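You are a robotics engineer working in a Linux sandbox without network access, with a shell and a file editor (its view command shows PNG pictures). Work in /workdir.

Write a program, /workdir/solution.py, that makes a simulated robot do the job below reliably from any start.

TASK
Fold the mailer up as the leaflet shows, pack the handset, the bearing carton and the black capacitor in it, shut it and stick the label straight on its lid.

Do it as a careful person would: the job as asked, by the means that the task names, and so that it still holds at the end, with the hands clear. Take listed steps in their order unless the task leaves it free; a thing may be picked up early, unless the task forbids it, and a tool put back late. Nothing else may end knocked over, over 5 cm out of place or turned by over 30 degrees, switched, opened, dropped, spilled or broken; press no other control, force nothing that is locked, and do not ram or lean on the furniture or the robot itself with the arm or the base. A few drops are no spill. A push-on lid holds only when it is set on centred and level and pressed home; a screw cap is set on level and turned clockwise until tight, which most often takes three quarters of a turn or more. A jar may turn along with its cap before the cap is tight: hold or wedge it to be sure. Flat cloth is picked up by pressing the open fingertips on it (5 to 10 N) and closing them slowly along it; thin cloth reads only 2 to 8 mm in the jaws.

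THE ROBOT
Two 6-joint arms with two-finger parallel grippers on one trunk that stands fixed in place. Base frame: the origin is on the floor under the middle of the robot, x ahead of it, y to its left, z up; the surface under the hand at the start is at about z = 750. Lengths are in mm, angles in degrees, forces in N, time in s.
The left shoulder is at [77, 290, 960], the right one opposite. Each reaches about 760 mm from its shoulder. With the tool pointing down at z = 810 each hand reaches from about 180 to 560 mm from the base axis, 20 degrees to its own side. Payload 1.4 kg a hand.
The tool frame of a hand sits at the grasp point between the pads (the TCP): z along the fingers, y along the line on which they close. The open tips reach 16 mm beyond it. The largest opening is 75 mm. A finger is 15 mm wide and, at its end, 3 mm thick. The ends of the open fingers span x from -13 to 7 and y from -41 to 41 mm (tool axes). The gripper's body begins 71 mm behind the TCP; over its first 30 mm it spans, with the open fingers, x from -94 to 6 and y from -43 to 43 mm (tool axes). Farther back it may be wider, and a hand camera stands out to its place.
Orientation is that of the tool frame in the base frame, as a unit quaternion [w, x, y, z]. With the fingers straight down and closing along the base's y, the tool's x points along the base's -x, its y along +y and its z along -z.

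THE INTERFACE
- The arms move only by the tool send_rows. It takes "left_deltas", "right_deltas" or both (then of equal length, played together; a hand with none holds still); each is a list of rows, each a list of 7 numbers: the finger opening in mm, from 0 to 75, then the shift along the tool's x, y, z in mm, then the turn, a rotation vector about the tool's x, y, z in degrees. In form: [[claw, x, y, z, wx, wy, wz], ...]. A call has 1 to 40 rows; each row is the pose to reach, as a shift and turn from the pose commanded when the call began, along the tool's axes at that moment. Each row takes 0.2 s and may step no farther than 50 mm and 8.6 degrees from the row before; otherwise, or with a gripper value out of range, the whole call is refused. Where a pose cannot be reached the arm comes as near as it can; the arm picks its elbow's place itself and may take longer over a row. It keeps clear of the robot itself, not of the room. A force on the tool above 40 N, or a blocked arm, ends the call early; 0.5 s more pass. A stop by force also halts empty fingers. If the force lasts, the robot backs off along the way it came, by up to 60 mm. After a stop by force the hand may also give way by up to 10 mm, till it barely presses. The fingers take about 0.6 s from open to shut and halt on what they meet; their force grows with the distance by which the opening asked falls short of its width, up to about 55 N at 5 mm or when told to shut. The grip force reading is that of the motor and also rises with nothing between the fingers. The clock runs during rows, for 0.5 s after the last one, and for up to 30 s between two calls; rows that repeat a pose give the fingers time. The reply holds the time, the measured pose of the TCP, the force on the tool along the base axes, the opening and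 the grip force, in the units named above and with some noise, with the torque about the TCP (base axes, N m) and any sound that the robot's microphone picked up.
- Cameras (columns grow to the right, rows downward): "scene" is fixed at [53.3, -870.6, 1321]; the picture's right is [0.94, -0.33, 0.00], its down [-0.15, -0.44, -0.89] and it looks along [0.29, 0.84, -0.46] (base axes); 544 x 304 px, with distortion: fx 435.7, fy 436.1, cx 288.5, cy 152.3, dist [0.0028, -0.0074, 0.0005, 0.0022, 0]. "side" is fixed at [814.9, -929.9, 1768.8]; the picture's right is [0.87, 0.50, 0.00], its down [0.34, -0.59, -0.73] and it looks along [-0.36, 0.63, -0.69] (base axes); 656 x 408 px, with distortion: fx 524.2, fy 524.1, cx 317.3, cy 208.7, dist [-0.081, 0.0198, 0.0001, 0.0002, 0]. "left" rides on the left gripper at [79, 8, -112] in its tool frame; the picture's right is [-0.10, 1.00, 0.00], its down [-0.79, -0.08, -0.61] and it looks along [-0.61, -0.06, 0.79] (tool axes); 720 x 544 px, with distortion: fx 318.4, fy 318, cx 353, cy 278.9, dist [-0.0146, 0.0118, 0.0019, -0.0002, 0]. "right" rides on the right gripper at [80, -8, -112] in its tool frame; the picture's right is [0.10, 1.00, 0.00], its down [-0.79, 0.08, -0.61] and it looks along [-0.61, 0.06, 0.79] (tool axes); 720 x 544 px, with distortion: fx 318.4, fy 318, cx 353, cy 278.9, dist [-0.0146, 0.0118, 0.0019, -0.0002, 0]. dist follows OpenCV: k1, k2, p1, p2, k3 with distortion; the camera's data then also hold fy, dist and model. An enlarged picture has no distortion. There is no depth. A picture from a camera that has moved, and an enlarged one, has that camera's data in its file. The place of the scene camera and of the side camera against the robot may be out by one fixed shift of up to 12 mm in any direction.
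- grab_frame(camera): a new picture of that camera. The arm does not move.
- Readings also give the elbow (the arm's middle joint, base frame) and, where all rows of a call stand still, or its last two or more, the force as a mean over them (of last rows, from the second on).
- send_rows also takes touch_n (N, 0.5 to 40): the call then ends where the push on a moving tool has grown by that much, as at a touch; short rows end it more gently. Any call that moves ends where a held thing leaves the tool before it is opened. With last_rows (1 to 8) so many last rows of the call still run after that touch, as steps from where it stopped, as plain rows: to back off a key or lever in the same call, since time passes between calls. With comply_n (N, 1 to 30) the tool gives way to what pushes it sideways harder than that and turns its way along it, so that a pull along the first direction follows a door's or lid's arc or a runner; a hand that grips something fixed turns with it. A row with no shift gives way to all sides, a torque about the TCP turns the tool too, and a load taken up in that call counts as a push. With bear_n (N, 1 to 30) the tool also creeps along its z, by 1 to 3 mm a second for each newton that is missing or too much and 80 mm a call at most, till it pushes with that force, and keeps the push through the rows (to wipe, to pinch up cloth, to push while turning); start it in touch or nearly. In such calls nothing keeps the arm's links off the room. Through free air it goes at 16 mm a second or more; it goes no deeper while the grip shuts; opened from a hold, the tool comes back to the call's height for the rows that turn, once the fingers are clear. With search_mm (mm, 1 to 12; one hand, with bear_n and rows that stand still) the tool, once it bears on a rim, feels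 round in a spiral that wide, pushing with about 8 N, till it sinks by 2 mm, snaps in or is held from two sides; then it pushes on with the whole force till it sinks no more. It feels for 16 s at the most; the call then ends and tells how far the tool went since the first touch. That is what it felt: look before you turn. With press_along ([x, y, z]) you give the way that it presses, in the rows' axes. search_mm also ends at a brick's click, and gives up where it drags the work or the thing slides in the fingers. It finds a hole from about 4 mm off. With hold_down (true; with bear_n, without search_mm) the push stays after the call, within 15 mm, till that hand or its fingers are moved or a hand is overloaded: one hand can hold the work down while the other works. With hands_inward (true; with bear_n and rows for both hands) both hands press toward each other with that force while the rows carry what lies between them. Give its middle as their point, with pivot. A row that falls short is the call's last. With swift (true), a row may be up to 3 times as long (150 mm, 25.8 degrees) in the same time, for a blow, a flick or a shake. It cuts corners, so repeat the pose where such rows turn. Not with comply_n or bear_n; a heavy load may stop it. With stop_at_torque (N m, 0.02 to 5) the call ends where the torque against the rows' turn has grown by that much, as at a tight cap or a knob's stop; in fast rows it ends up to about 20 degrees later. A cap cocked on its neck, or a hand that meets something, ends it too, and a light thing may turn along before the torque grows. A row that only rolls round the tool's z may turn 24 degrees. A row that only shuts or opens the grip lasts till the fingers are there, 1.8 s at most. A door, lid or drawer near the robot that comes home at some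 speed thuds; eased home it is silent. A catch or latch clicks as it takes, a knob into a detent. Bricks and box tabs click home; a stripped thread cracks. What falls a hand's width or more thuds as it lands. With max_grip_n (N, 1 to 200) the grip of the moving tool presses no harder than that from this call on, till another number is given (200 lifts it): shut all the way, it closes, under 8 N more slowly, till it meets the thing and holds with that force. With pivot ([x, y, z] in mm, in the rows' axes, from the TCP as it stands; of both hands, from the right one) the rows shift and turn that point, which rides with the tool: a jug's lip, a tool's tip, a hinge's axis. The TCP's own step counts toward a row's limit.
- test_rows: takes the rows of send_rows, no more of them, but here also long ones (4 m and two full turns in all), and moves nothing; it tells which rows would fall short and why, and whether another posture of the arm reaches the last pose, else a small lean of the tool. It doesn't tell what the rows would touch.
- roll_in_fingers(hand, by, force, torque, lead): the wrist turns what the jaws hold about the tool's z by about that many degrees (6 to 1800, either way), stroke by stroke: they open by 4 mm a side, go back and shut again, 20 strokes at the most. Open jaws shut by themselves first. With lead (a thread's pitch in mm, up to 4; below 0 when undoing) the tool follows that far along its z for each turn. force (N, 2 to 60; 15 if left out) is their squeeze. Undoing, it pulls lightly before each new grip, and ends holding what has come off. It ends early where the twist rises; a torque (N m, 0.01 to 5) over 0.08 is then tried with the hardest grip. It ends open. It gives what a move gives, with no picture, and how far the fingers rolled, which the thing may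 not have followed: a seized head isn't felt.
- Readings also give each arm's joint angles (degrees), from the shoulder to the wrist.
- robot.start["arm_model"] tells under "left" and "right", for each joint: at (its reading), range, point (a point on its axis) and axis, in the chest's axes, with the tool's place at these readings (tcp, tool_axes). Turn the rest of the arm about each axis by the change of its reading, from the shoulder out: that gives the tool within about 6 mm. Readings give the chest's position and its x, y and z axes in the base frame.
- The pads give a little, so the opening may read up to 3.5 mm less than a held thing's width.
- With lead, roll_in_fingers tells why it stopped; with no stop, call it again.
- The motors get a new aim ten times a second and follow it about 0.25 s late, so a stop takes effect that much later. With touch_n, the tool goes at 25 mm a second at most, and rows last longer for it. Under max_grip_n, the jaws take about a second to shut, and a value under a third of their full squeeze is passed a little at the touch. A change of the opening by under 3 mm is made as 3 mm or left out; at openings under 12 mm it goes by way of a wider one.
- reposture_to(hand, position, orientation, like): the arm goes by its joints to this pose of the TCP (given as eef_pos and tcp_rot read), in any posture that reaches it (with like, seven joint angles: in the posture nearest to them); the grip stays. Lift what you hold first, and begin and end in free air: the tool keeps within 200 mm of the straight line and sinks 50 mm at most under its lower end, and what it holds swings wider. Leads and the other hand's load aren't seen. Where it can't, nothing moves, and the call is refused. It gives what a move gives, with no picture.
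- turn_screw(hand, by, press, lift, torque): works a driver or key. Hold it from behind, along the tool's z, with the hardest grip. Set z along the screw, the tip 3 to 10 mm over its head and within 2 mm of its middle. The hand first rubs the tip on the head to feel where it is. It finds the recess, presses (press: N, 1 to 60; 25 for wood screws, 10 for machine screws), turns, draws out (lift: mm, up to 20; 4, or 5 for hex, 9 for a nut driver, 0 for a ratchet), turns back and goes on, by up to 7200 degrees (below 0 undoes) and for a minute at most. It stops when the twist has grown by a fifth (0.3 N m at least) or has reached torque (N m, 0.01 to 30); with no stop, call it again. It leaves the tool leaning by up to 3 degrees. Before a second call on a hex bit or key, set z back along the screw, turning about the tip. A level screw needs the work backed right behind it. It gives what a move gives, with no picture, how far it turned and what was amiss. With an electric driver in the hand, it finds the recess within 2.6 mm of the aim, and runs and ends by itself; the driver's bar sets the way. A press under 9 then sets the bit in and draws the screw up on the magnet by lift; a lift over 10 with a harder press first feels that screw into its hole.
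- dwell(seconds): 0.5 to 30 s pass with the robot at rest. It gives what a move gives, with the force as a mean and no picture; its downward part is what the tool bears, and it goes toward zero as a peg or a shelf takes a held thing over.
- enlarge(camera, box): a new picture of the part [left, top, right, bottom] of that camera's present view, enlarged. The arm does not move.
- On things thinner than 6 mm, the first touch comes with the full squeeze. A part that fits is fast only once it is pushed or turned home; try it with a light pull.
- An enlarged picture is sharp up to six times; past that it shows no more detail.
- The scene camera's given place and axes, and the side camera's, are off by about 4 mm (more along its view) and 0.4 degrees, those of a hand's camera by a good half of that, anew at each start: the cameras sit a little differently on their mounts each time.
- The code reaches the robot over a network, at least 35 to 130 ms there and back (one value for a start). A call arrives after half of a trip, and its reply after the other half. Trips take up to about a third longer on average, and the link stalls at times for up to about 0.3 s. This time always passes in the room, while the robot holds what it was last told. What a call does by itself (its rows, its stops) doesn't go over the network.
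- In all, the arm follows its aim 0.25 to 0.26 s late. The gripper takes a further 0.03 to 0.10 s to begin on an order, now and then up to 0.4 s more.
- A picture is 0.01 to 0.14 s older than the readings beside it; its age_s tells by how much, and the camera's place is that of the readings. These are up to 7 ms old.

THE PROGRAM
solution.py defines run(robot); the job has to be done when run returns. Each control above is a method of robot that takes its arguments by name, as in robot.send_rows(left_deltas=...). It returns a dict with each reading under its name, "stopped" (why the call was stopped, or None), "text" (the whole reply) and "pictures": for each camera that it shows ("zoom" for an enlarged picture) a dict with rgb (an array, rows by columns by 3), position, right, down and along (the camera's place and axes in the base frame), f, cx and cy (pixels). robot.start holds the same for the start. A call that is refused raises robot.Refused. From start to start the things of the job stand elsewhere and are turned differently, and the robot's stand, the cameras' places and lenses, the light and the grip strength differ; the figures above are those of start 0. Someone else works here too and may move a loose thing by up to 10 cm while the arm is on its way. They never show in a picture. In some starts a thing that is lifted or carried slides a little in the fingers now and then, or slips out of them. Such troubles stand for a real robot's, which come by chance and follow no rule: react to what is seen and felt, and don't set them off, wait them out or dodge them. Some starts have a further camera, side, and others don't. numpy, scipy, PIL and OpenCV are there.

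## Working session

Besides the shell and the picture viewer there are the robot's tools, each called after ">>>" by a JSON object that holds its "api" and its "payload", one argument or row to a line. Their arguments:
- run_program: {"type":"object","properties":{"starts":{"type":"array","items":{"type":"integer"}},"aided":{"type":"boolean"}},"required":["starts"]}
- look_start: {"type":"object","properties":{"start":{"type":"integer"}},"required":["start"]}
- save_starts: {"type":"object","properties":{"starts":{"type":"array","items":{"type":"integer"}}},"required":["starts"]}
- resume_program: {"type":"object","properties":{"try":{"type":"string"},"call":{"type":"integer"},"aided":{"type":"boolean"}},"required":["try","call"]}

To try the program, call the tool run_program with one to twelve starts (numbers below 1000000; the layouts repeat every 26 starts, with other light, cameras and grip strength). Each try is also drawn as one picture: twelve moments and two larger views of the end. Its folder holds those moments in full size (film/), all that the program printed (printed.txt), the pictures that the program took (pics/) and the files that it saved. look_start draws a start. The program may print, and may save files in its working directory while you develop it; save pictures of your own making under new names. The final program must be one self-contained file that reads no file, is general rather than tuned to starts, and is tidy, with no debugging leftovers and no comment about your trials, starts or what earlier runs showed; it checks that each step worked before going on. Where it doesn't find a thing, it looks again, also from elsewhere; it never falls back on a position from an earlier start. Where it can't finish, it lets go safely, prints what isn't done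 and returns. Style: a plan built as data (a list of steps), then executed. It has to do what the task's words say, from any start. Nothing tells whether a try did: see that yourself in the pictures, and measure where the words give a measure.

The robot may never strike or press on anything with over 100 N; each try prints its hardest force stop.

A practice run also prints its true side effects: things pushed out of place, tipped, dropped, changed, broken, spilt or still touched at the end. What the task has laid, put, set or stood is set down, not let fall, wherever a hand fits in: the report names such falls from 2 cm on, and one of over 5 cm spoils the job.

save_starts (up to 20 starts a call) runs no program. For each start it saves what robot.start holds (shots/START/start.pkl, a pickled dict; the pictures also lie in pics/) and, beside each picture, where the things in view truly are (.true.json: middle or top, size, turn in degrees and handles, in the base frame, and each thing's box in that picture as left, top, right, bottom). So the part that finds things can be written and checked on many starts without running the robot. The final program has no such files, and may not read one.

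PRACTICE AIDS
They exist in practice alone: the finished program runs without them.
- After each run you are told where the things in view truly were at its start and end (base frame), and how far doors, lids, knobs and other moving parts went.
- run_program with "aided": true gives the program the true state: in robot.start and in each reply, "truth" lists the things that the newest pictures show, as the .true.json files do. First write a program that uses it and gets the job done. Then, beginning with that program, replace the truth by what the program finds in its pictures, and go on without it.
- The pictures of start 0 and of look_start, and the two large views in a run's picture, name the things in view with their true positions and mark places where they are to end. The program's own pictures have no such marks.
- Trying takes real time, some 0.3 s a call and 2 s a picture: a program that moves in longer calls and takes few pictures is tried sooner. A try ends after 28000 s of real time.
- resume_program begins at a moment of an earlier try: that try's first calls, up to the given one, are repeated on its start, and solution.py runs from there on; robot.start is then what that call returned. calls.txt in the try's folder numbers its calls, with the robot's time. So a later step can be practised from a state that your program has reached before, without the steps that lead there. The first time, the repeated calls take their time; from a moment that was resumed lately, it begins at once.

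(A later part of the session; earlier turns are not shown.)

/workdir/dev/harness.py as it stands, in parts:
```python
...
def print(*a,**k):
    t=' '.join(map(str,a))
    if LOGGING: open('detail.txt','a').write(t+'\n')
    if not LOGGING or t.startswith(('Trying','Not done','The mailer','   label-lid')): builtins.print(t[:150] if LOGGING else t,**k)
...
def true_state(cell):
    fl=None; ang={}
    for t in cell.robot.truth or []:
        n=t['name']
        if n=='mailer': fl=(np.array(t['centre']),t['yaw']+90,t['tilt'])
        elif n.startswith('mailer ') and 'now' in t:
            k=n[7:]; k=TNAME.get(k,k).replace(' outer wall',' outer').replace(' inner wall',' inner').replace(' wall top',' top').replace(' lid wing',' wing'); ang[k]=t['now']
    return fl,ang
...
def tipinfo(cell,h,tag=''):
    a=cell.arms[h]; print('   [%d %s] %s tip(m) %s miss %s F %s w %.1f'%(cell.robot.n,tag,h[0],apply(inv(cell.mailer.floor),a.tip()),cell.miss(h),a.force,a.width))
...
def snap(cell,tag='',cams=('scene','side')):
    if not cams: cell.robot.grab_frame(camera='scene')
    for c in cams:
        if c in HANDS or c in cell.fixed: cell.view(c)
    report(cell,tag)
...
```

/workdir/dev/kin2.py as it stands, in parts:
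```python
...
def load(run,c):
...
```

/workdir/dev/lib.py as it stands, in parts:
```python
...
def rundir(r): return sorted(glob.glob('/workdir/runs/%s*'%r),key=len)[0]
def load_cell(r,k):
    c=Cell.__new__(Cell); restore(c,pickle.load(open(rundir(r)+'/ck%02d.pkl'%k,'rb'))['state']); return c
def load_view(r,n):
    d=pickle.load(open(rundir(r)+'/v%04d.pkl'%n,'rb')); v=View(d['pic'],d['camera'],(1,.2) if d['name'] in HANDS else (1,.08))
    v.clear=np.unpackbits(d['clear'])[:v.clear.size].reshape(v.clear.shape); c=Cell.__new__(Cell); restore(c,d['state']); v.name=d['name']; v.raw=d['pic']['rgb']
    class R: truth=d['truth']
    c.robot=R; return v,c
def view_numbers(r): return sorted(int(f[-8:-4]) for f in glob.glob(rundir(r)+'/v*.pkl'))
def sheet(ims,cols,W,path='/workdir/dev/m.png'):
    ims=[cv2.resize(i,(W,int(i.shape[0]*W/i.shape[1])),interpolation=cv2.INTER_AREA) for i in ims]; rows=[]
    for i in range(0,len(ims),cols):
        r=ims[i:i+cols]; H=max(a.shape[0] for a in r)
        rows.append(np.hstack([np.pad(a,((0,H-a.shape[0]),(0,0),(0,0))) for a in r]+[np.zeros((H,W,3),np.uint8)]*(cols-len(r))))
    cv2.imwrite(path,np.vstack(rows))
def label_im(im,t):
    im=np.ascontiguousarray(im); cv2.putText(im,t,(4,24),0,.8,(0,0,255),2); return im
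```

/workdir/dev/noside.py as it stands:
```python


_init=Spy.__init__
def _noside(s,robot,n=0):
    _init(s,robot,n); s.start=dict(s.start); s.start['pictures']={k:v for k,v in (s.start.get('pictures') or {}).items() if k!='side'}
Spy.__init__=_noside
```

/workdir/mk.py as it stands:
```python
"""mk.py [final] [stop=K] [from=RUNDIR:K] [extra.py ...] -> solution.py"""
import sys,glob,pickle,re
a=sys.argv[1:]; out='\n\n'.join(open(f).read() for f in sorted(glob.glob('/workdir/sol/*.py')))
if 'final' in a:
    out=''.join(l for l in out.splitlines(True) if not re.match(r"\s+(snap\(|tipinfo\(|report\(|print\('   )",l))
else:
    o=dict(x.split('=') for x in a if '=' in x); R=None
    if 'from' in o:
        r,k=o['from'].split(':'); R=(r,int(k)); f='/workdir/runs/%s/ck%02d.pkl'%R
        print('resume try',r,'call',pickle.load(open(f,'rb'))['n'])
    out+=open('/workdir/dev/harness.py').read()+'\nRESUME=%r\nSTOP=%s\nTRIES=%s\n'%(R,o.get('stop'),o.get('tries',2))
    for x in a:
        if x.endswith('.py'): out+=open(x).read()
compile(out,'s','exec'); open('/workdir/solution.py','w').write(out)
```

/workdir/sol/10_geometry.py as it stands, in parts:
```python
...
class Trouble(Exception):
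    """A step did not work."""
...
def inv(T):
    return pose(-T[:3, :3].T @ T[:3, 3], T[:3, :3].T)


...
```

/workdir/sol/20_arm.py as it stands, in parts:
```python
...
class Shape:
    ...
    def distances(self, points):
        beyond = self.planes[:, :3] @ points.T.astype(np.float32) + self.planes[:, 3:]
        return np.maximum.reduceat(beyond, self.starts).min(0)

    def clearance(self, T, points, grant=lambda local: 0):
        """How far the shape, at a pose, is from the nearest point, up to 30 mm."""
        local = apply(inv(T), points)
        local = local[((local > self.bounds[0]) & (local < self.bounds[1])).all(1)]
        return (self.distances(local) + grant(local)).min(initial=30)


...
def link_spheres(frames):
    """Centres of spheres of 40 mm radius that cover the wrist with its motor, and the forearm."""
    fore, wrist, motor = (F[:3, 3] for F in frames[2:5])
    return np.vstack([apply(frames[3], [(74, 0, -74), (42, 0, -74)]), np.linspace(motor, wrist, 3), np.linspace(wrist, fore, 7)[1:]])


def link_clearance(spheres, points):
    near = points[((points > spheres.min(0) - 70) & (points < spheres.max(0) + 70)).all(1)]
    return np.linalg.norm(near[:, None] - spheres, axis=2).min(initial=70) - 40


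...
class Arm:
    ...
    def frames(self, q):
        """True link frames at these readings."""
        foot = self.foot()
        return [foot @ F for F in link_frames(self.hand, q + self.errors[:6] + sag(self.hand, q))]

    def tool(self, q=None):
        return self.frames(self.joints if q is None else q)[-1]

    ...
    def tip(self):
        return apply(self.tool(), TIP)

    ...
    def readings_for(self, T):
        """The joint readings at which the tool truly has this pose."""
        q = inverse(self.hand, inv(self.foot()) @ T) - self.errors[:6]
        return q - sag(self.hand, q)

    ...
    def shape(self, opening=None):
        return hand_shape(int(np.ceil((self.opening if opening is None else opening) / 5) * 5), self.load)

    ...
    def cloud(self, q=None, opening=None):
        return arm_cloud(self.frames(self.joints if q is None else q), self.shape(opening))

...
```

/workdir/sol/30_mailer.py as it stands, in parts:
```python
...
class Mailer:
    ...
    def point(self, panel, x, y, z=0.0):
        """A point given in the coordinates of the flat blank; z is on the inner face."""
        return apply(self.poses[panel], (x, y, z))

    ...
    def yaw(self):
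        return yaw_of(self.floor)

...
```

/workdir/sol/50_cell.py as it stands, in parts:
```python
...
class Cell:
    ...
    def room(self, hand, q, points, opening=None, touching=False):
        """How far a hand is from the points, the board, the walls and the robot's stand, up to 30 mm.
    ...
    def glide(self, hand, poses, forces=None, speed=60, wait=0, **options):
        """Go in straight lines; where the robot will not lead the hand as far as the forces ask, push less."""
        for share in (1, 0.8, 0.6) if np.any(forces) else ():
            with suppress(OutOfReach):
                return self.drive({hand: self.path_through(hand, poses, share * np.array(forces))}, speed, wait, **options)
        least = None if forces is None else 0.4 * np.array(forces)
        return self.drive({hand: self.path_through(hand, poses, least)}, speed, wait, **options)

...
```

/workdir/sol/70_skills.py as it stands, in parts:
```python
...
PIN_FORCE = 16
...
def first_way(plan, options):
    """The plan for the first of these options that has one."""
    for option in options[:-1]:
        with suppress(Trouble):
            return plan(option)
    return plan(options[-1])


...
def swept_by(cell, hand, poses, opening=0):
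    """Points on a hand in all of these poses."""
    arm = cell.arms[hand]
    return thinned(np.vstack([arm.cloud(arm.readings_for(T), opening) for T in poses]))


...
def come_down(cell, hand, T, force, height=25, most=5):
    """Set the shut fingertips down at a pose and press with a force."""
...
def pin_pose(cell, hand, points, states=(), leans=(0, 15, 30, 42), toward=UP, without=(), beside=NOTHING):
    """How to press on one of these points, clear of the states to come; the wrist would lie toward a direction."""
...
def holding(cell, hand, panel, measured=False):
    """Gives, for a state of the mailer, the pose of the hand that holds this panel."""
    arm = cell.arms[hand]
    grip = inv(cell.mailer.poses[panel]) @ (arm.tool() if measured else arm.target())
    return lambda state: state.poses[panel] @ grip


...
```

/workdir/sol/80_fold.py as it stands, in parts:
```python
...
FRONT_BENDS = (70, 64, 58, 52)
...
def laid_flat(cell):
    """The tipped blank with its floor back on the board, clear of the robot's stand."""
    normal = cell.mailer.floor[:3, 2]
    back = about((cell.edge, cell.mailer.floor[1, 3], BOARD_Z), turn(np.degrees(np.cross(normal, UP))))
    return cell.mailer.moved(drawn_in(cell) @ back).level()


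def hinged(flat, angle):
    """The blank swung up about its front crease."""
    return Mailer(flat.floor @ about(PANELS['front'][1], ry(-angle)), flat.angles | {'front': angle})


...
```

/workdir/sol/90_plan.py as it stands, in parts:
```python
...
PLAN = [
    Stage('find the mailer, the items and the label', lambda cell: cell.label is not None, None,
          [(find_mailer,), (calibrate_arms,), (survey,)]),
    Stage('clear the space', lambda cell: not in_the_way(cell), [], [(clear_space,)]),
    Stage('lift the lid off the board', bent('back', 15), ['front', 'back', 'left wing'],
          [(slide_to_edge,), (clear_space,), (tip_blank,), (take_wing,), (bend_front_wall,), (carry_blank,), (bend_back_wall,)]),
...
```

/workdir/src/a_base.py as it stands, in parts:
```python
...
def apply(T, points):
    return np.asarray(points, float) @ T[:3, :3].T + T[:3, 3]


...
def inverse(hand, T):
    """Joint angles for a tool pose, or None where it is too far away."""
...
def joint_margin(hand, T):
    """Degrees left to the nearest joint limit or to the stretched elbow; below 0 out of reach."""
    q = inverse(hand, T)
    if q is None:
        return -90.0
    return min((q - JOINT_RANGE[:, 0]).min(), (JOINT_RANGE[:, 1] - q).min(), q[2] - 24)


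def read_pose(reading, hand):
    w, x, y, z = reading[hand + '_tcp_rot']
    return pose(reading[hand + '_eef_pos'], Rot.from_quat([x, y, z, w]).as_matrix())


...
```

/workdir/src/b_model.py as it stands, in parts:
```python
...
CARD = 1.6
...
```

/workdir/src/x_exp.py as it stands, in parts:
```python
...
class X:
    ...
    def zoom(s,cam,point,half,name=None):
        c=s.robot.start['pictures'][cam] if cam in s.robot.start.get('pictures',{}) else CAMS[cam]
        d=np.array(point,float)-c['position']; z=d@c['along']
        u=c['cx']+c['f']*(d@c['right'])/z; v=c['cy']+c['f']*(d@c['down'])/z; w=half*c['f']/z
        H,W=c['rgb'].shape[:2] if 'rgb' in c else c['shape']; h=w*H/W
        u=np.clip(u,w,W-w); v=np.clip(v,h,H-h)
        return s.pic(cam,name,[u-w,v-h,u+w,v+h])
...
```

```bash
cd /workdir; ls runs/106_start386/pics | sed -n 60,90p; cat dev/lib.py | head -60; python3 - <<'EOF'
import pickle,numpy as np
L=pickle.load(open('runs/106_start386/log.pkl','rb'))
for n,r in L:
    if 176<n<190: print(n,r['text'][:1100].replace('\n',' | '),'\n')
EOF
```

```text
131_zoom.png
161_right.json
161_right.png
162_zoom.json
162_zoom.png
170_right.json
170_right.png
171_zoom.json
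171_zoom.png
183_left.json
183_left.png
184_zoom.json
184_zoom.png
209_zoom.json
209_zoom.png
210_left.json
210_left.png
211_right.json
211_right.png
228_left.json
228_left.png
229_right.json
229_right.png
230_zoom.json
230_zoom.png
235_left.json
235_left.png
236_right.json
236_right.png
237_zoom.json
237_zoom.png
import glob,pickle,json,sys,time
for f in sorted(glob.glob('/workdir/sol/*.py')): exec(compile(open(f).read(),f,'exec'))
np.set_printoptions(precision=2,suppress=True,linewidth=200)
def things(s):
    T={}
    for f in glob.glob(f'/workdir/shots/{s}/pics/*.true.json'):
        for t in json.load(open(f))['things']: T[t['name']]=t
    return T
def start(s): return pickle.load(open(f'/workdir/shots/{s}/start.pkl','rb'))
def rpose(r,h):
    w,x,y,z=r[h+'_tcp_rot']; return pose(r[h+'_eef_pos'],Rotation.from_quat([x,y,z,w]).as_matrix())
def overlay(v,m,path=None):
    im=(v.rgb[:,:,::-1]*(0.6+0.4*v.clear[...,None])).clip(0,255).astype(np.uint8).copy()
    pts,px,n,pan,bk=expected_edges(v,m)
    for u,b in zip(px,bk): cv2.circle(im,(int(round(u[0]*4)),int(round(u[1]*4))),4,(255,0,0) if b else (0,0,255),-1,8,2)
    if path: cv2.imwrite(path,im)
    return im
exec(open('/workdir/dev/harness.py').read().split('def run(robot)')[0].replace('Cell.view=spy_view',''))
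np.set_printoptions(precision=1,suppress=True,linewidth=200)
def rundir(r): return sorted(glob.glob('/workdir/runs/%s*'%r),key=len)[0]
def load_cell(r,k):
    c=Cell.__new__(Cell); restore(c,pickle.load(open(rundir(r)+'/ck%02d.pkl'%k,'rb'))['state']); return c
def load_view(r,n):
    d=pickle.load(open(rundir(r)+'/v%04d.pkl'%n,'rb')); v=View(d['pic'],d['camera'],(1,.2) if d['name'] in HANDS else (1,.08))
    v.clear=np.unpackbits(d['clear'])[:v.clear.size].reshape(v.clear.shape); c=Cell.__new__(Cell); restore(c,d['state']); v.name=d['name']; v.raw=d['pic']['rgb']
    class R: truth=d['truth']
    c.robot=R; return v,c
def view_numbers(r): return sorted(int(f[-8:-4]) for f in glob.glob(rundir(r)+'/v*.pkl'))
def sheet(ims,cols,W,path='/workdir/dev/m.png'):
    ims=[cv2.resize(i,(W,int(i.shape[0]*W/i.shape[1])),interpolation=cv2.INTER_AREA) for i in ims]; rows=[]
    for i in range(0,len(ims),cols):
        r=ims[i:i+cols]; H=max(a.shape[0] for a in r)
        rows.append(np.hstack([np.pad(a,((0,H-a.shape[0]),(0,0),(0,0))) for a in r]+[np.zeros((H,W,3),np.uint8)]*(cols-len(r))))
    cv2.imwrite(path,np.vstack(rows))
def label_im(im,t):
    im=np.ascontiguousarray(im); cv2.putText(im,t,(4,24),0,.8,(0,0,255),2); return im
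177 clock: 175.4 | left_eef_pos: [609.7, 90.4, 808.7] | left_tcp_rot: [0.1, 0.024, 0.833, -0.544] | left_ft_force: [1.5, 0.0, -0.1] | left_ft_torque: [0.01, 0.05, 0.04] | left_gripper_width: 1.4 | left_grip_force: 26.7 | left_joint angles: [5.5, 88.0, 0.0, 21.2, 40.6, 26.8, 21.1] | left_elbow: [343.1, 273.1, 969.1] | right_eef_pos: [383.1, 51.7, 801.7] | right_tcp_rot: [0.215, -0.523, 0.82, 0.09] | right_ft_force: [-1.6, -2.5, 0.4] | right_ft_torque: [-0.01, 0.03, 0.03] | right_gripper_width: 0.0 | right_grip_force: 38.2 | right_joint angles: [47.8, 39.8, 0.0, 94.1, 19.3, 86.7, -16.4] | right_elbow: [186.9, -159.9, 1163.1] | right joints allow a turn about the tool's z of: [140.0, -100.0] | chest position: [-0.1, -0.0, 960.0] | chest axes: [[1.0, 0.0, 0.0], [0.0, 1.0, 0.0], [0.0, 0.0, 1.0]] 

179 clock: 176.8 | left_eef_pos: [609.6, 90.4, 808.6] | left_tcp_rot: [0.1, 0.024, 0.833, -0.544] | left_ft_force: [1.7, 0.0, 0.4] | left_ft_torque: [-0.06, 0.01, 0.05] | left_gripper_width: 1.4 | left_grip_force: 26.3 | left_joint angles: [5.5, 88.0, 0.0, 21.2, 40.6, 26.8, 21.1] | left_elbow: [343.1, 273.1, 969.1] | right_eef_pos: [383.2, 52.2, 780.9] | right_tcp_rot: [0.217, -0.521, 0.821, 0.091] | right_ft_force: [-0.1, 0.4, 1.9] | right_ft_torque: [-0.01, 0.03, 0.02] | right_gripper_width: 0.0 | right_grip_force: 37.7 | right_joint angles: [47.8, 42.2, 0.0, 95.6, 15.2, 86.7, -16.2] | right_elbow: [191.9, -154.0, 1156.0] | right joints allow a turn about the tool's z of: [140.0, -100.0] | chest position: [-0.1, -0.0, 960.0] | chest axes: [[1.0, 0.0, 0.0], [0.0, 1.0, 0.0], [0.0, 0.0, 1.0]] 

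181 clock: 180.1 | left_eef_pos: [609.6, 90.7, 807.3] | left_tcp_rot: [0.1, 0.025, 0.834, -0.543] | left_ft_force: [0.9, -0.3, 0.7] | left_ft_torque: [-0.12, -0.15, 0.17] | left_gripper_width: 1.4 | left_grip_force: 26.5 | left_joint angles: [5.5, 88.0, 0.0, 21.3, 40.6, 26.9, 20.9] | left_elbow: [343.1, 273.1, 969.1] | right_eef_pos: [383.4, 50.0, 772.7] | right_tcp_rot: [0.22, -0.52, 0.821, 0.082] | right_ft_force: [-4.2, -3.5, 21.0] | right_ft_torque: [0.01, -0.06, -0.02] | right_gripper_width: 0.0 | right_grip_force: 37.8 | right_joint angles: [47.9, 43.0, 0.0, 96.4, 13.6, 87.7, -16.2] | right_elbow: [193.9, -151.0, 1153.2] | right joints allow a turn about the tool's z of: [140.0, -100.0] | chest position: [-0.4, -0.1, 960.0] | chest axes: [[1.0, 0.0, 0.0003], [0.0, 1.0, 0.0001], [-0.0003, -0.0001, 1.0]] 

183 clock: 184.9 | left_eef_pos: [526.6, 108.9, 964.2] | left_tcp_rot: [0.404, 0.224, 0.695, -0.551] | left_ft_force: [-0.8, 0.4, -0.9] | left_ft_torque: [0.06, -0.05, -0.05] | left_gripper_width: 1.4 | left_grip_force: 26.3 | left_joint angles: [3.6, 34.2, 0.0, 107.4, -41.7, 22.3, 26.7] | left_elbow: [227.8, 289.1, 1178.0] | right_eef_pos: [383.5, 65.8, 779.7] | right_tcp_rot: [0.241, -0.524, 0.811, 0.098] | right_ft_force: [-1.5, -0.3, 1.4] | right_ft_torque: [0.02, -0.03, -0.03] | right_gripper_width: 0.0 | right_grip_force: 0.1 | right_joint angles: [48.9, 42.5, 0.0, 96.3, 11.2, 87.0, -16.0] | right_elbow: [190.2, -149.9, 1154.9] | left joints allow a turn about the tool's z of: [140.0, -90.0] | chest position: [-0.1, -0.0, 960.0] | chest axes: [[1.0, 0.0, 0.0], [0.0, 1.0, 0.0], [0.0, 0.0, 1.0]] | stops so far: 1, the hardest at 41 N | stopped in row 21 (right hand): the force on the tool passed its limit at 41 N (the readings are from after the stop); the commanded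 pose is now the measured one 

188 clock: 186.3 | left_eef_pos: [526.9, 109.5, 964.4] | left_tcp_rot: [0.404, 0.224, 0.695, -0.551] | left_ft_force: [2.3, 0.5, -0.5] | left_ft_torque: [-0.05, -0.04, 0.0] | left_gripper_width: 1.4 | left_grip_force: 25.9 | left_joint angles: [3.5, 34.2, 0.0, 107.4, -41.6, 22.2, 26.7] | left_elbow: [228.2, 290.0, 1178.0] | right_eef_pos: [383.6, 65.8, 779.8] | right_tcp_rot: [0.241, -0.524, 0.811, 0.097] | right_ft_force: [-2.4, -1.6, 2.5] | right_ft_torque: [0.02, -0.02, 0.04] | right_gripper_width: 0.0 | right_grip_force: 0.0 | right_joint angles: [48.9, 42.5, 0.0, 96.3, 11.2, 87.0, -16.0] | right_elbow: [190.2, -149.9, 1154.9] | left joints allow a turn about the tool's z of: [140.0, -90.0] | chest position: [-0.1, -0.0, 960.0] | chest axes: [[1.0, 0.0, 0.0], [0.0, 1.0, 0.0], [0.0, 0.0, 1.0]] | stops so far: 1, the hardest at 41 N 
```

```bash
cd /workdir; sed -n 48,128p sol/50_cell.py
```

```text
    def obstacles(self, hand, mailer=None, without=()):
        """Points on everything that this hand must keep clear of."""
        clouds = [(mailer or self.mailer).cloud(without), self.unseen]
        if 'other hand' not in without:
            clouds.append(self.arms[OTHER[hand]].cloud())
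        for name, T in self.items.items():
            if name not in without:
                length, width, height = ITEMS[name][0]
                clouds.append(apply(T, block_cloud((-length / 2, length / 2), (-width / 2, width / 2), (0, height), 9)))
        if self.label is not None:
            clouds.append(apply(self.label, block_cloud(*FEEDER, 12)))
            if 'label' not in without:
                clouds.append(apply(self.label, block_cloud((-50, 50), (-50, 50), (0, 0), 10)))
        return np.vstack(clouds)

    def room(self, hand, q, points, opening=None, touching=False):
        """How far a hand is from the points, the board, the walls and the robot's stand, up to 30 mm.

        A hand that is to touch something is granted the more, the nearer to its fingertips.
        """
        arm = self.arms[hand]
        frames, shape = arm.frames(q), arm.shape(opening)
        reach = (arm.opening if opening is None else opening) / 2

        def grant(local):
            away = np.linalg.norm(np.c_[local[:, 0] - TIP[0], abs(local[:, 1]) - reach, local[:, 2] - TIP[2]], axis=1)
            return (14 - 0.3 * away).clip(0, None) if touching else 0

        vertices = apply(frames[-1], shape.vertices)
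        spheres = link_spheres(frames)
        heights = vertices[:, 2] - BOARD_Z
        rooms = [shape.clearance(frames[-1], points, grant), link_clearance(spheres, points),
                 (heights + grant(shape.vertices) * (heights > -0.5) - 14 * touching * (heights <= -0.5)).min(),
                 self.end + WALL_GAP - max(vertices[:, 1].max(), spheres[:, 1].max() + 40)]
        if vertices[:, 0].min() < 215:
            rooms += [shape.clearance(frames[-1], SHELF), shape.clearance(forward(hand, q), SHELF),
                      np.linalg.norm(vertices[:, :2] - MAST, axis=1).min() - 70,
                      np.linalg.norm(spheres[:, :2] - MAST, axis=1).min() - 110]
        if self.edge is not None:
            rooms.append((self.edge + BOARD_DEPTH + 0.4 * (vertices[:, 2] - BOARD_Z) - vertices[:, 0]).min())
        return min(rooms)

    def cost(self, hand, T, points, opening, force, other):
        """What speaks against a working pose: little room, little reach, and a command near the other arm's."""
        arm = self.arms[hand]
        q = arm.readings_for(T)
        margin = joint_margin(q)
        room = self.room(hand, q, points, opening, touching=True) if margin > 3 else -np.inf
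        if room < -3:
            return np.inf
        sent = link_frames(hand, q + arm.lead_for(T, force) if force.any() else q)
        between = min(arm.shape(opening).clearance(sent[-1], other), link_clearance(link_spheres(sent), other))
        lacks = np.clip([16 - room, 5 - room, 14 - margin, 26 - between], 0, None)
        return lacks ** 2 @ (1 / 6, 3, 1 / 10, 1 / 16) + SIGN[hand] * T[1, 2]

    def refusal(self, hand, poses, forces):
        """The number of the first of these poses that the robot would not go to, or None."""
        arm = self.arms[hand]
        try:
            way = np.array([arm.goal, *self.route(hand, arm.readings_for(poses[0]), self.arms[OTHER[hand]].cloud(), tries=120)])
        except Trouble:
            return 0
        path = [*np.array([np.interp(np.linspace(0, len(way) - 1, 21), range(len(way)), joint) for joint in way.T]).T[1:],
                *(arm.readings_for(T) + arm.lead_for(T, force) for T, force in zip(poses, forces))]
        rows = np.array([arm.row_to(forward(hand, within_range(q)), 0) for q in path])
        for before, vector in zip(rows[:, 4:], rows[1:, 4:]):
            if before @ vector < -90 ** 2:
                vector -= 360 * unit(vector)
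        short = re.search(r'row (\d+): the arm would meet', self.robot.test_rows(**{hand + '_deltas': rows.tolist()})['text'])
        return short and max(0, int(short[1]) - 21)

    def choose(self, hand, options, place, scenes, opening=0, change=None, penalties=0.0, forces=None, steady=2):
        """The tool poses, one for each scene of obstacles, that leave most room and reach.

        place(option, k) gives an option's pose in scene k, or None. The same option serves throughout,
        unless change gives the costs of going from one to another after the steady first ones. With the
        forces that the fingertips will push with, the robot is asked whether it can do so beside the other arm.
        """
        costs = np.array(np.broadcast_to(penalties, (len(scenes), len(options))), float)
        other = NOTHING if forces is None else self.arms[OTHER[hand]].sent_cloud()
        pushes = np.broadcast_to(ZERO if forces is None else forces, (len(scenes), 3))
```

```bash
cd /workdir; cat > dev/e43.py <<'EOF'
exec(open('/workdir/dev/lib.py').read())
r='106_start386'
ims=[]
for n in (184,185,186):
    v,c=load_view(r,n); ims.append(label_im(v.raw[:,:,::-1].copy(),'%d %s'%(n,v.name)))
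sheet(ims,2,800)
print(true_state(c))
c=load_cell(r,8)
print('edge',c.edge)
flat=laid_flat(c); follow=holding(c,'left','left wing')
L=dict(pickle.load(open(rundir(r)+'/log.pkl','rb')))
R=c.arms['right']; R.joints=inverse('right',read_pose(L[181],'right')); R.opening=0
A=c.arms['left']
for a in (16,30,43,50,56,60,64,70):
    st=hinged(flat,a); T=follow(st); q=A.readings_for(T)
    print(a,'q',q,'mailer room',c.room('right',R.joints,st.cloud(('front',)),0,True),'links',link_clearance(link_spheres(R.frames(R.joints)),st.cloud()),'shape',R.shape(0).clearance(R.tool(),st.cloud(('front',))),'left',c.room('right',R.joints,A.cloud(q,0),0,True))
print('tip in flat',apply(inv(flat.floor),R.tip()), flat.floor[:3,3], flat.yaw(), 'tool axes',(inv(flat.floor)@R.tool())[:3,:3]*100)
EOF
python3 dev/e43.py
```

```text
((array([414.,  23., 808.]), -11.0, 47), {'left wing': 24.8, 'front': 37.5, 'left front ear': 1.0, 'left outer': 0.4, 'left back ear': 0.0, 'lid': -1.3, 'left top': -0.1, 'tuck': -0.0, 'back': 6.4, 'left inner': 0.0})
edge 350.25
16 q [ 5.6 87.8 13.3 40.1 26.3 20.8] mailer room -15.27753911535649 links 30.0 shape 8.749351 left -15.27753911535649
30 q [ 5.  57.2 67.2  1.2 25.  22.6] mailer room -15.27753911535649 links 30.0 shape 8.749351 left -15.27753911535649
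43 q [  4.3  42.9  90.7 -23.1  23.8  25.1] mailer room -15.27753911535649 links 30.0 shape 8.749351 left -15.27753911535649
50 q [  3.8  36.6 101.5 -36.3  23.1  27. ] mailer room -15.27753911535649 links 30.0 shape 8.749351 left -15.27753911535649
56 q [  3.4  32.  110.2 -48.   22.6  28.9] mailer room -15.27753911535649 links 30.0 shape 8.749351 left -15.27753911535649
60 q [  3.   29.4 115.6 -56.2  22.3  30.4] mailer room -15.27753911535649 links 30.0 shape 8.749351 left -15.27753911535649
64 q [  2.6  27.3 120.8 -64.6  22.   32.1] mailer room -15.27753911535649 links 30.0 shape 8.749351 left -15.27753911535649
70 q [  2.   24.9 128.1 -78.1  21.5  34.9] mailer room -15.27753911535649 links 30.0 shape 8.749351 left -15.27753911535649
tip in flat [-70.   41.8   3. ] [445.8   9.6 762.8] -11.267805951264926 tool axes [[-19.5 -94.5  26.3]
 [-85.5  29.5  42.7]
 [-48.1 -14.1 -86.5]]
```

View /workdir/dev/m.png

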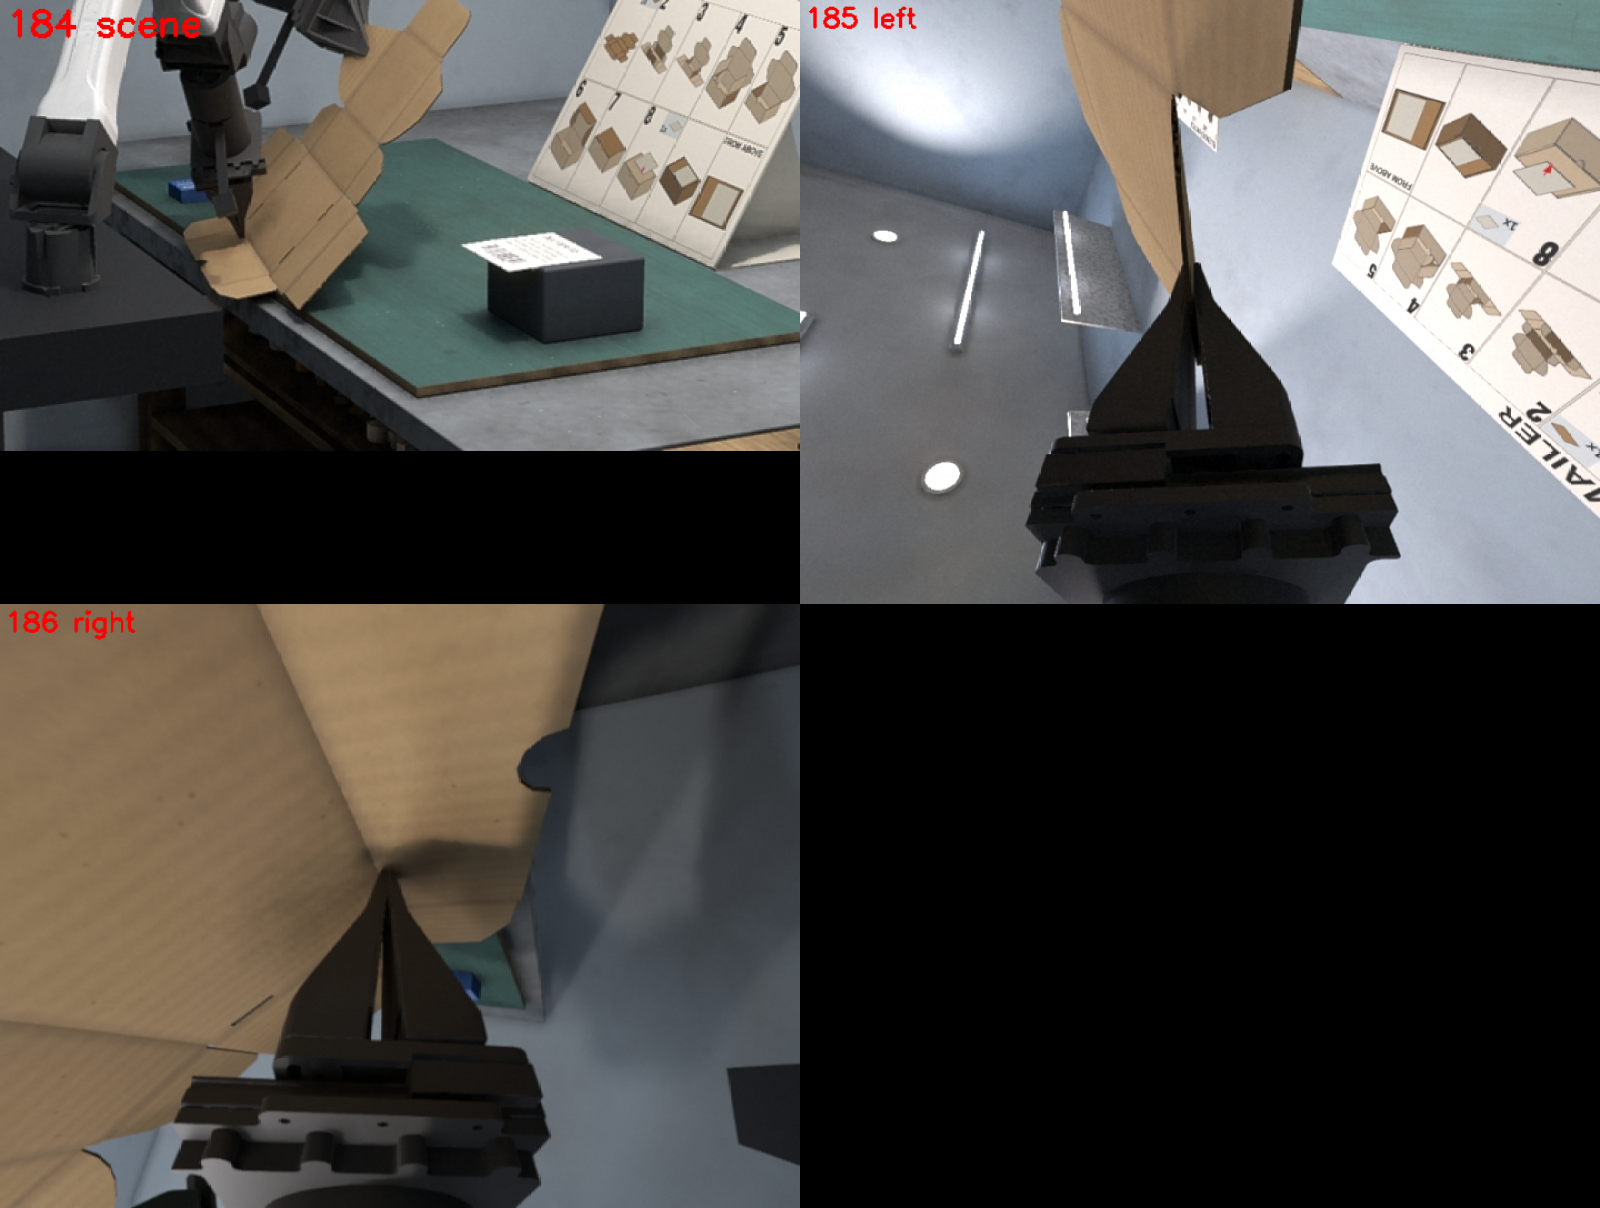

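```bash
cd /workdir; cat > dev/e43.py <<'EOF'
exec(open('/workdir/dev/lib.py').read())
import re,os
for d in sorted(glob.glob('runs/*'))[::-1]:
    if not os.path.exists(d+'/detail.txt') or not os.path.exists(d+'/log.pkl') or int(d[5:8])<87: continue
    t=open(d+'/detail.txt').read()
    a=re.search(r'== (\d+) bend_front_wall +\(call (\d+)\)',t)
    if not a or not os.path.exists(d+'/ck%02d.pkl'%int(a[1])): continue
    r=d[5:]
    c=load_cell(r,int(a[1]))
    flat=laid_flat(c); follow=holding(c,'left','left wing')
    L=[(n,x) for n,x in pickle.load(open(rundir(r)+'/log.pkl','rb')) if n>int(a[2])]
    k=[i for i,(n,x) in enumerate(L) if np.linalg.norm(x['right_ft_force'])>12][0]
    R=c.arms['right']; R.joints=inverse('right',read_pose(L[k][1],'right')); R.opening=0
    A=c.arms['left']; qa=inverse('left',read_pose(L[k+1][1],'left'))
    if r=='106_start386': qa=A.readings_for(follow(hinged(flat,70)))
    fr=R.frames(R.joints); fa=A.frames(qa)
    hl=apply(fa[-1],A.shape(0).cloud); 
    dd=np.linalg.norm(hl[:,None]-link_spheres(fr),axis=2); i,j=np.unravel_index(dd.argmin(),dd.shape)
    ss=np.linalg.norm(link_spheres(fa)[:,None]-link_spheres(fr),axis=2)
    loc=apply(inv(fr[-1]),hl); sd=R.shape(0).distances(loc)
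    print(r,'edge %.0f'%c.edge,'hand-links %.0f'%(dd.min()-40),'sphere',j,apply(inv(fa[-1]),hl[i]),'hand-hand %.0f'%sd.min(),loc[sd.argmin()],'links-links %.0f'%(ss.min()-80),'qL',qa)
EOF
python3 dev/e43.py
```

```text
106_start389 edge 298 hand-links 52 sphere 0 [  4.5 -40.5 -58.5] hand-hand 19 [-189.    25.9  -71.2] links-links 126 qL [  1.   14.5 138.6 -69.7  15.8  24.4]
106_start386 edge 350 hand-links 54 sphere 0 [  4.5 -40.5 -58.5] hand-hand 21 [-186.    20.   -68.9] links-links 130 qL [  2.   24.9 128.1 -78.1  21.5  34.9]
106_start379 edge 238 hand-links 15 sphere 0 [ 58.5 -22.5 -94.5] hand-hand 35 [-175.4  -73.4  -86.9] links-links 77 qL [ 12.8   5.3 148.  -71.5  30.1  21.5]
106_start376 edge 242 hand-links 16 sphere 0 [  4.5 -40.5 -58.5] hand-hand 35 [-172.4  -45.8  -90.1] links-links 91 qL [ 42.9  13.7 128.5 -48.1  63.5  20. ]
106_start373 edge 347 hand-links 21 sphere 0 [  4.5 -49.5 -67.5] hand-hand 22 [-169.5  -48.8  -76.7] links-links 78 qL [  3.3  30.7 120.8 -75.1  23.2  36.3]
106_start371 edge 184 hand-links 12 sphere 0 [ 58.5 -22.5 -94.5] hand-hand 31 [-125.1  -53.2 -104.9] links-links 74 qL [ 24.1  19.9 133.  -72.6  36.2  25.7]
106_start309 edge 244 hand-links 13 sphere 0 [ 58.5 -22.5 -94.5] hand-hand 35 [-172.1  -42.2  -89.6] links-links 84 qL [  4.7  -9.6 152.5 -42.8  26.6  13. ]
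106_start300 edge 313 hand-links 53 sphere 0 [  4.5 -40.5 -58.5] hand-hand 19 [-190.6   22.2  -72.5] links-links 129 qL [  3.1  18.1 132.9 -62.9  21.2  18.3]
102_start386 edge 350 hand-links 20 sphere 0 [  4.5 -49.5 -67.5] hand-hand 20 [-166.9  -49.2  -74.7] links-links 77 qL [  2.6  30.1 122.3 -76.6  22.2  39.6]
102_start383 edge 293 hand-links 54 sphere 0 [ 4.5 -4.5 13.5] hand-hand 20 [-188.7   25.2  -70.6] links-links 138 qL [ 20.3  15.7 134.6 -65.8  38.9  21.9]
102_start382 edge 251 hand-links 16 sphere 0 [ 76.5 -22.5 -94.5] hand-hand 36 [-183.   -70.4  -90.7] links-links 78 qL [  1.3  -0.2 149.1 -51.4  18.9  10.9]
102_start374 edge 298 hand-links 14 sphere 0 [  4.5 -40.5 -58.5] hand-hand 35 [-172.2  -46.7  -90. ] links-links 88 qL [ 26.2  10.8 133.2 -47.2  45.7  15.6]
102_start368 edge 293 hand-links 53 sphere 0 [  4.5 -40.5 -58.5] hand-hand 20 [-188.5   25.1  -70. ] links-links 127 qL [  2.8  13.6 139.4 -70.4  21.   25. ]
102_start366 edge 302 hand-links 54 sphere 0 [  4.5 -40.5 -58.5] hand-hand 21 [-190.    23.5  -70.2] links-links 113 qL [ -6.5  16.4 137.1 -71.4  10.5  27.1]
102_start323 edge 196 hand-links 15 sphere 0 [ 76.5 -22.5 -94.5] hand-hand 41 [-177.7  -46.2  -95.6] links-links 91 qL [ -6.7  -0.5 133.3  -3.8   9.8 -19.1]
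102_start309 edge 244 hand-links 13 sphere 0 [ 58.5 -22.5 -94.5] hand-hand 36 [-172.9  -42.5  -90.9] links-links 85 qL [  4.2  -8.7 151.8 -43.2  25.6  12.8]
102_start306 edge 239 hand-links 16 sphere 0 [ 58.5 -22.5 -94.5] hand-hand 35 [-174.5  -67.1  -90.3] links-links 84 qL [ 30.5  13.3 137.3 -64.   50.   20.7]
102_start300 edge 311 hand-links 53 sphere 0 [  4.5 -40.5 -58.5] hand-hand 19 [-186.5   21.2  -71.3] links-links 127 qL [  2.9  21.1 134.  -74.4  22.1  25. ]
094_start300 edge 313 hand-links 54 sphere 0 [  4.5 -40.5 -58.5] hand-hand 20 [-191.1   20.8  -72.1] links-links 129 qL [  3.   17.5 133.3 -62.5  21.4  18. ]
```

```bash
cd /workdir; cat > dev/x_swing.py <<'EOF'


def bend_front_wall2(cell):
    flat, follow = laid_flat(cell), holding(cell, 'left', 'left wing')
    cell.mailer = hinged(flat, 16)
    cell.glide('left', [follow(cell.mailer)])

    def plan(bend):
        states = [hinged(flat, angle) for angle in np.linspace(16, bend, 5)]
        poses = [follow(state) for state in states]
        if joint_margin(cell.arms['left'].readings_for(poses[-1])) < 2:
            raise Trouble('the left hand cannot swing the blank up')
        spots = [flat.point('front', -70, y, CARD / 2) for y in (45, 25)]
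        return states, poses, pin_pose(cell, 'right', spots, states, beside=swept_by(cell, 'left', poses))

    states, poses, pin = first_way(plan, FRONT_BENDS)
    come_down(cell, 'right', pin, PIN_FORCE + 2)
    snap(cell,'pinned',('right',))
    last=16
    for a in (30,43,52,58,62,66,70):
        st=[hinged(flat,b) for b in np.linspace(last,a,3)[1:]]; last=a
        cell.glide('left',[follow(s) for s in st],[2.7*s.floor[:3,2] for s in st])
        cell.mailer=st[-1]
        print(a); tipinfo(cell,'left'); tipinfo(cell,'right')
        if a>55: snap(cell,'swing',('scene','right'))
        if a==70: cell.robot.enlarge(camera='side',box=[200,100,500,300])
PLAN[2].steps[4]=(bend_front_wall2,)
EOF
python3 mk.py from=106_start386:8 stop=9 tries=1 dev/noside.py dev/x_swing.py; sync
```

```text
resume try 106_start386 call 172
```

>>> {"api": "resume_program", "payload": {
  "try": "106_start386",
  "call": 172,
  "aided": true
}}

```text
start 386: the program ran to its end; ended at 193 s after 35 calls; force stops 0; side effects: post box is still touched; post box front is still touched; post box left dust is still touched; picture: runs/107_start386/film.png
truly, at the start (base frame, mm): mailer middle [487.0, 10.0, 763.0], turned -90.0 degrees; handset middle [495.0, 398.0, 770.0], turned 19.0 degrees; mailer inside top [491.0, 10.0, 764.0], turned -90.0 degrees; bearing carton middle [465.0, 266.0, 770.0], turned -137.0 degrees; black capacitor middle [544.0, 308.0, 771.0], turned -45.0 degrees; label middle [527.0, -310.0, 837.0], turned -90.0 degrees; label feeder middle [560.0, -310.0, 799.0], turned -90.0 degrees; mailer right inner wall middle [487.0, -173.0, 763.0], turned to -0.0 degrees (shut 90.0, open 0.0); mailer right front ear middle [402.0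, -98.0, 763.0], turned to -0.0 degrees (shut 90.0, open 0.0); mailer right wall top middle [487.0, -140.0, 763.0], turned to -0.0 degrees (shut 90.0, open 0.0); mailer right outer wall middle [487.0, -107.0, 763.0], turned to 0.0 degrees (shut 90.0, open 0.0)
truly, at the end (base frame, mm): mailer middle [395.0, 25.0, 814.0], turned -103.0 degrees; handset middle [495.0, 398.0, 770.0], turned 19.0 degrees; mailer inside top [395.0, 25.0, 818.0], turned -103.0 degrees; bearing carton middle [404.0, 292.0, 770.0], turned -180.0 degrees; black capacitor middle [544.0, 308.0, 771.0], turned -45.0 degrees; label middle [527.0, -310.0, 837.0], turned -90.0 degrees; mailer left lid wing middle [470.0, 108.0, 980.0], turned to 27.4 degrees (shut 90.0, open 0.0); mailer front wall middle [343.0, 37.0, 763.0], turned to 66.5 degrees (shut 90.0, open 0.0); mailer left front ear middle [369.0, 142.0, 763.0], turned to 1.2 degrees (shut 90.0, open 0.0); mailer left outer wall middle [421.0, 139.0, 814.0], turned to 0.6 degrees (shut 90.0, open 0.0); mailer left back ear middle [450.0, 123.0, 894.0], turned to 0.0 degrees (shut 90.0, open 0.0); mailer lid middle [456.0, 10.0, 975.0], turned to -5.7 degrees (shut 90.0, open 0.0); mailer left wall top middle [428.0, 171.0, 815.0], turned to -0.0 degrees (shut 90.0, open 0.0); mailer back wall middle [426.0, 18.0, 895.0], turned to 5.6 degrees (shut 90.0, open 0.0); mailer tuck flap middle [489.0, 3.0, 1051.0], turned to -0.0 degrees (shut 90.0, open 0.0); mailer left inner wall middle [436.0, 203.0, 815.0], turned to 0.0 degrees (shut 90.0, open 0.0)
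truly, parts that move: mailer right inner wall turns from 90 (shut) to 0 (open) degrees: -0 at the start, -0 to 0.5 on the way, 0.5 at the end; mailer right front ear turns from 90 (shut) to 0 (open) degrees: -0 at the start, -0 to 2.6 on the way, 1.2 at the end; mailer right wall top turns from 90 (shut) to 0 (open) degrees: -0 at the start, -0 to 0.7 on the way, 0.7 at the end; mailer right outer wall turns from 90 (shut) to 0 (open) degrees: 0 at the start, 0 to 2.7 on the way, 2.7 at the end; mailer right back ear turns from 90 (shut) to 0 (open) degrees: 0 at the start, 0 to 0 on the way, 0 at the end; mailer left inner wall turns from 90 (shut) to 0 (open) degrees: -0 at the start, -0 to 0.1 on the way, 0 at the end; mailer left wall top turns from 90 (shut) to 0 (open) degrees: -0 at the start, -0 to -0 on the way, -0 at the end; mailer left front ear turns from 90 (shut) to 0 (open) degrees: -0 at the start, -0 to 1.2 on the way, 1.2 at the end
   label-lid [ 141.2 -295.8 -138. ] yaw 13 tilt 0
```

```bash
cd /workdir; cat runs/107_start386/detail.txt; cat > dev/e44.py <<'EOF'
exec(open('/workdir/dev/lib.py').read())
r='107_start386'
ims=[]
for n in view_numbers(r)[:1]+view_numbers(r)[-2:]:
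    v,c=load_view(r,n); ims.append(label_im(v.raw[:,:,::-1].copy(),'%d %s'%(n,v.name)))
ims.append(cv2.imread(sorted(glob.glob('runs/'+r+'/pics/*zoom.png'))[-1]))
sheet(ims,2,800)
EOF
python3 dev/e44.py
```

```text
== 8 bend_front_wall2  (call 172)
   MOVED 174 mailer [441.  12. 789.] -> [414.  16. 770.] yaw -101.0 tilt 4
   [184 t181 pinned] M [443.7  10.1 778.2] yaw -11.3 (true [415.4  16.7 764. ] -11 tilt 1) front 16/2 back 0/11 lid 0/-5 LW 27/26
   MOVED 186 mailer [413.  16. 764.] -> [421.  18. 779.] yaw -104.0 tilt 17
30
   [186 ] l tip(m) [168.2  98.4  -2.8] miss [11.8  2.8 24.8] F [ 2.1  0.4 -6.5] w 1.4
   [186 ] r tip(m) [-56.4  46.    8.6] miss [-9.5  0.7 -1.6] F [-2.6 -2.9 21.6] w 0.0
   MOVED 188 mailer [421.  18. 779.] -> [417.  20. 791.] yaw -103.0 tilt 30
43
   [188 ] l tip(m) [169.4 100.3   1.3] miss [ 7.6  1.7 22.9] F [ 3.2  0.1 -5.9] w 1.4
   [188 ] r tip(m) [-52.7  46.4  11.5] miss [-8.8  0.2 -4.9] F [-4.8 -4.9 23.5] w 0.0
   MOVED 190 mailer [417.  20. 791.] -> [410.  21. 803.] yaw -103.0 tilt 46
52
   [190 ] l tip(m) [174.5 101.2   9.8] miss [ 7.3  0.9 14.6] F [ 4.   1.3 -3.6] w 1.4
   [190 ] r tip(m) [-64.3  49.5  14.7] miss [ 1.7 -5.   3.2] F [-2.8 -2.  18.7] w 0.0
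58
   [192 ] l tip(m) [175.4 101.1  13.3] miss [ 8.2  0.8 12.5] F [ 2.7  1.1 -3.6] w 1.4
   [192 ] r tip(m) [-62.8  49.6  15.5] miss [ 1.7 -5.1  3.3] F [-3.3 -1.3 19. ] w 0.0
   [194 t188 swing] M [420.   14.8 810.3] yaw -11.3 (true [407.4  22.8 808. ] -13 tilt 54) front 58/54 back 0/6 lid 0/-5 LW 27/27
62
   [196 ] l tip(m) [176.7 101.4  15.3] miss [ 8.4  0.5 11.1] F [ 2.7  0.2 -4. ] w 1.4
   [196 ] r tip(m) [-61.7  49.6  15.9] miss [ 1.7 -5.1  3.3] F [-3.8 -2.6 19.6] w 0.0
   [198 t190 swing] M [416.7  15.4 812.2] yaw -11.3 (true [403.4  23.8 811. ] -13 tilt 59) front 62/59 back 0/5 lid 0/-6 LW 27/27
66
   [200 ] l tip(m) [177.1 101.3  15.5] miss [ 7.6  0.7 11.1] F [ 2.7 -0.4 -3.1] w 1.4
   [200 ] r tip(m) [-60.5  49.6  16.2] miss [ 1.6 -5.1  3.3] F [-2.6 -1.8 20. ] w 0.0
   [202 t191 swing] M [413.2  16.1 814. ] yaw -11.3 (true [400.4  24.8 813. ] -13 tilt 63) front 66/63 back 0/6 lid 0/-6 LW 27/27
70
   [204 ] l tip(m) [178.2 101.6  15.2] miss [ 6.2  0.7 10.7] F [ 3.1  0.5 -3.7] w 1.4
   [204 ] r tip(m) [-59.4  49.6  16.3] miss [ 1.5 -5.1  3.3] F [-2.6 -1.6 18.7] w 0.0
   [206 t193 swing] M [409.7  16.8 815.4] yaw -11.3 (true [397.4  25.8 814. ] -13 tilt 66) front 70/66 back 0/6 lid 0/-6 LW 27/27
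   [207 t193 real 60 cpu 4] M [409.7  16.8 815.4] yaw -11.3 (true [397.4  25.8 814. ] -13 tilt 66) front 70/66 back 0/6 lid 0/-6 LW 27/27
   [207 t193 end] M [409.7  16.8 815.4] yaw -11.3 (true [397.4  25.8 814. ] -13 tilt 66) front 70/66 back 0/6 lid 0/-6 LW 27/27
   label-lid [ 141.2 -295.8 -138. ] yaw 13 tilt 0
```

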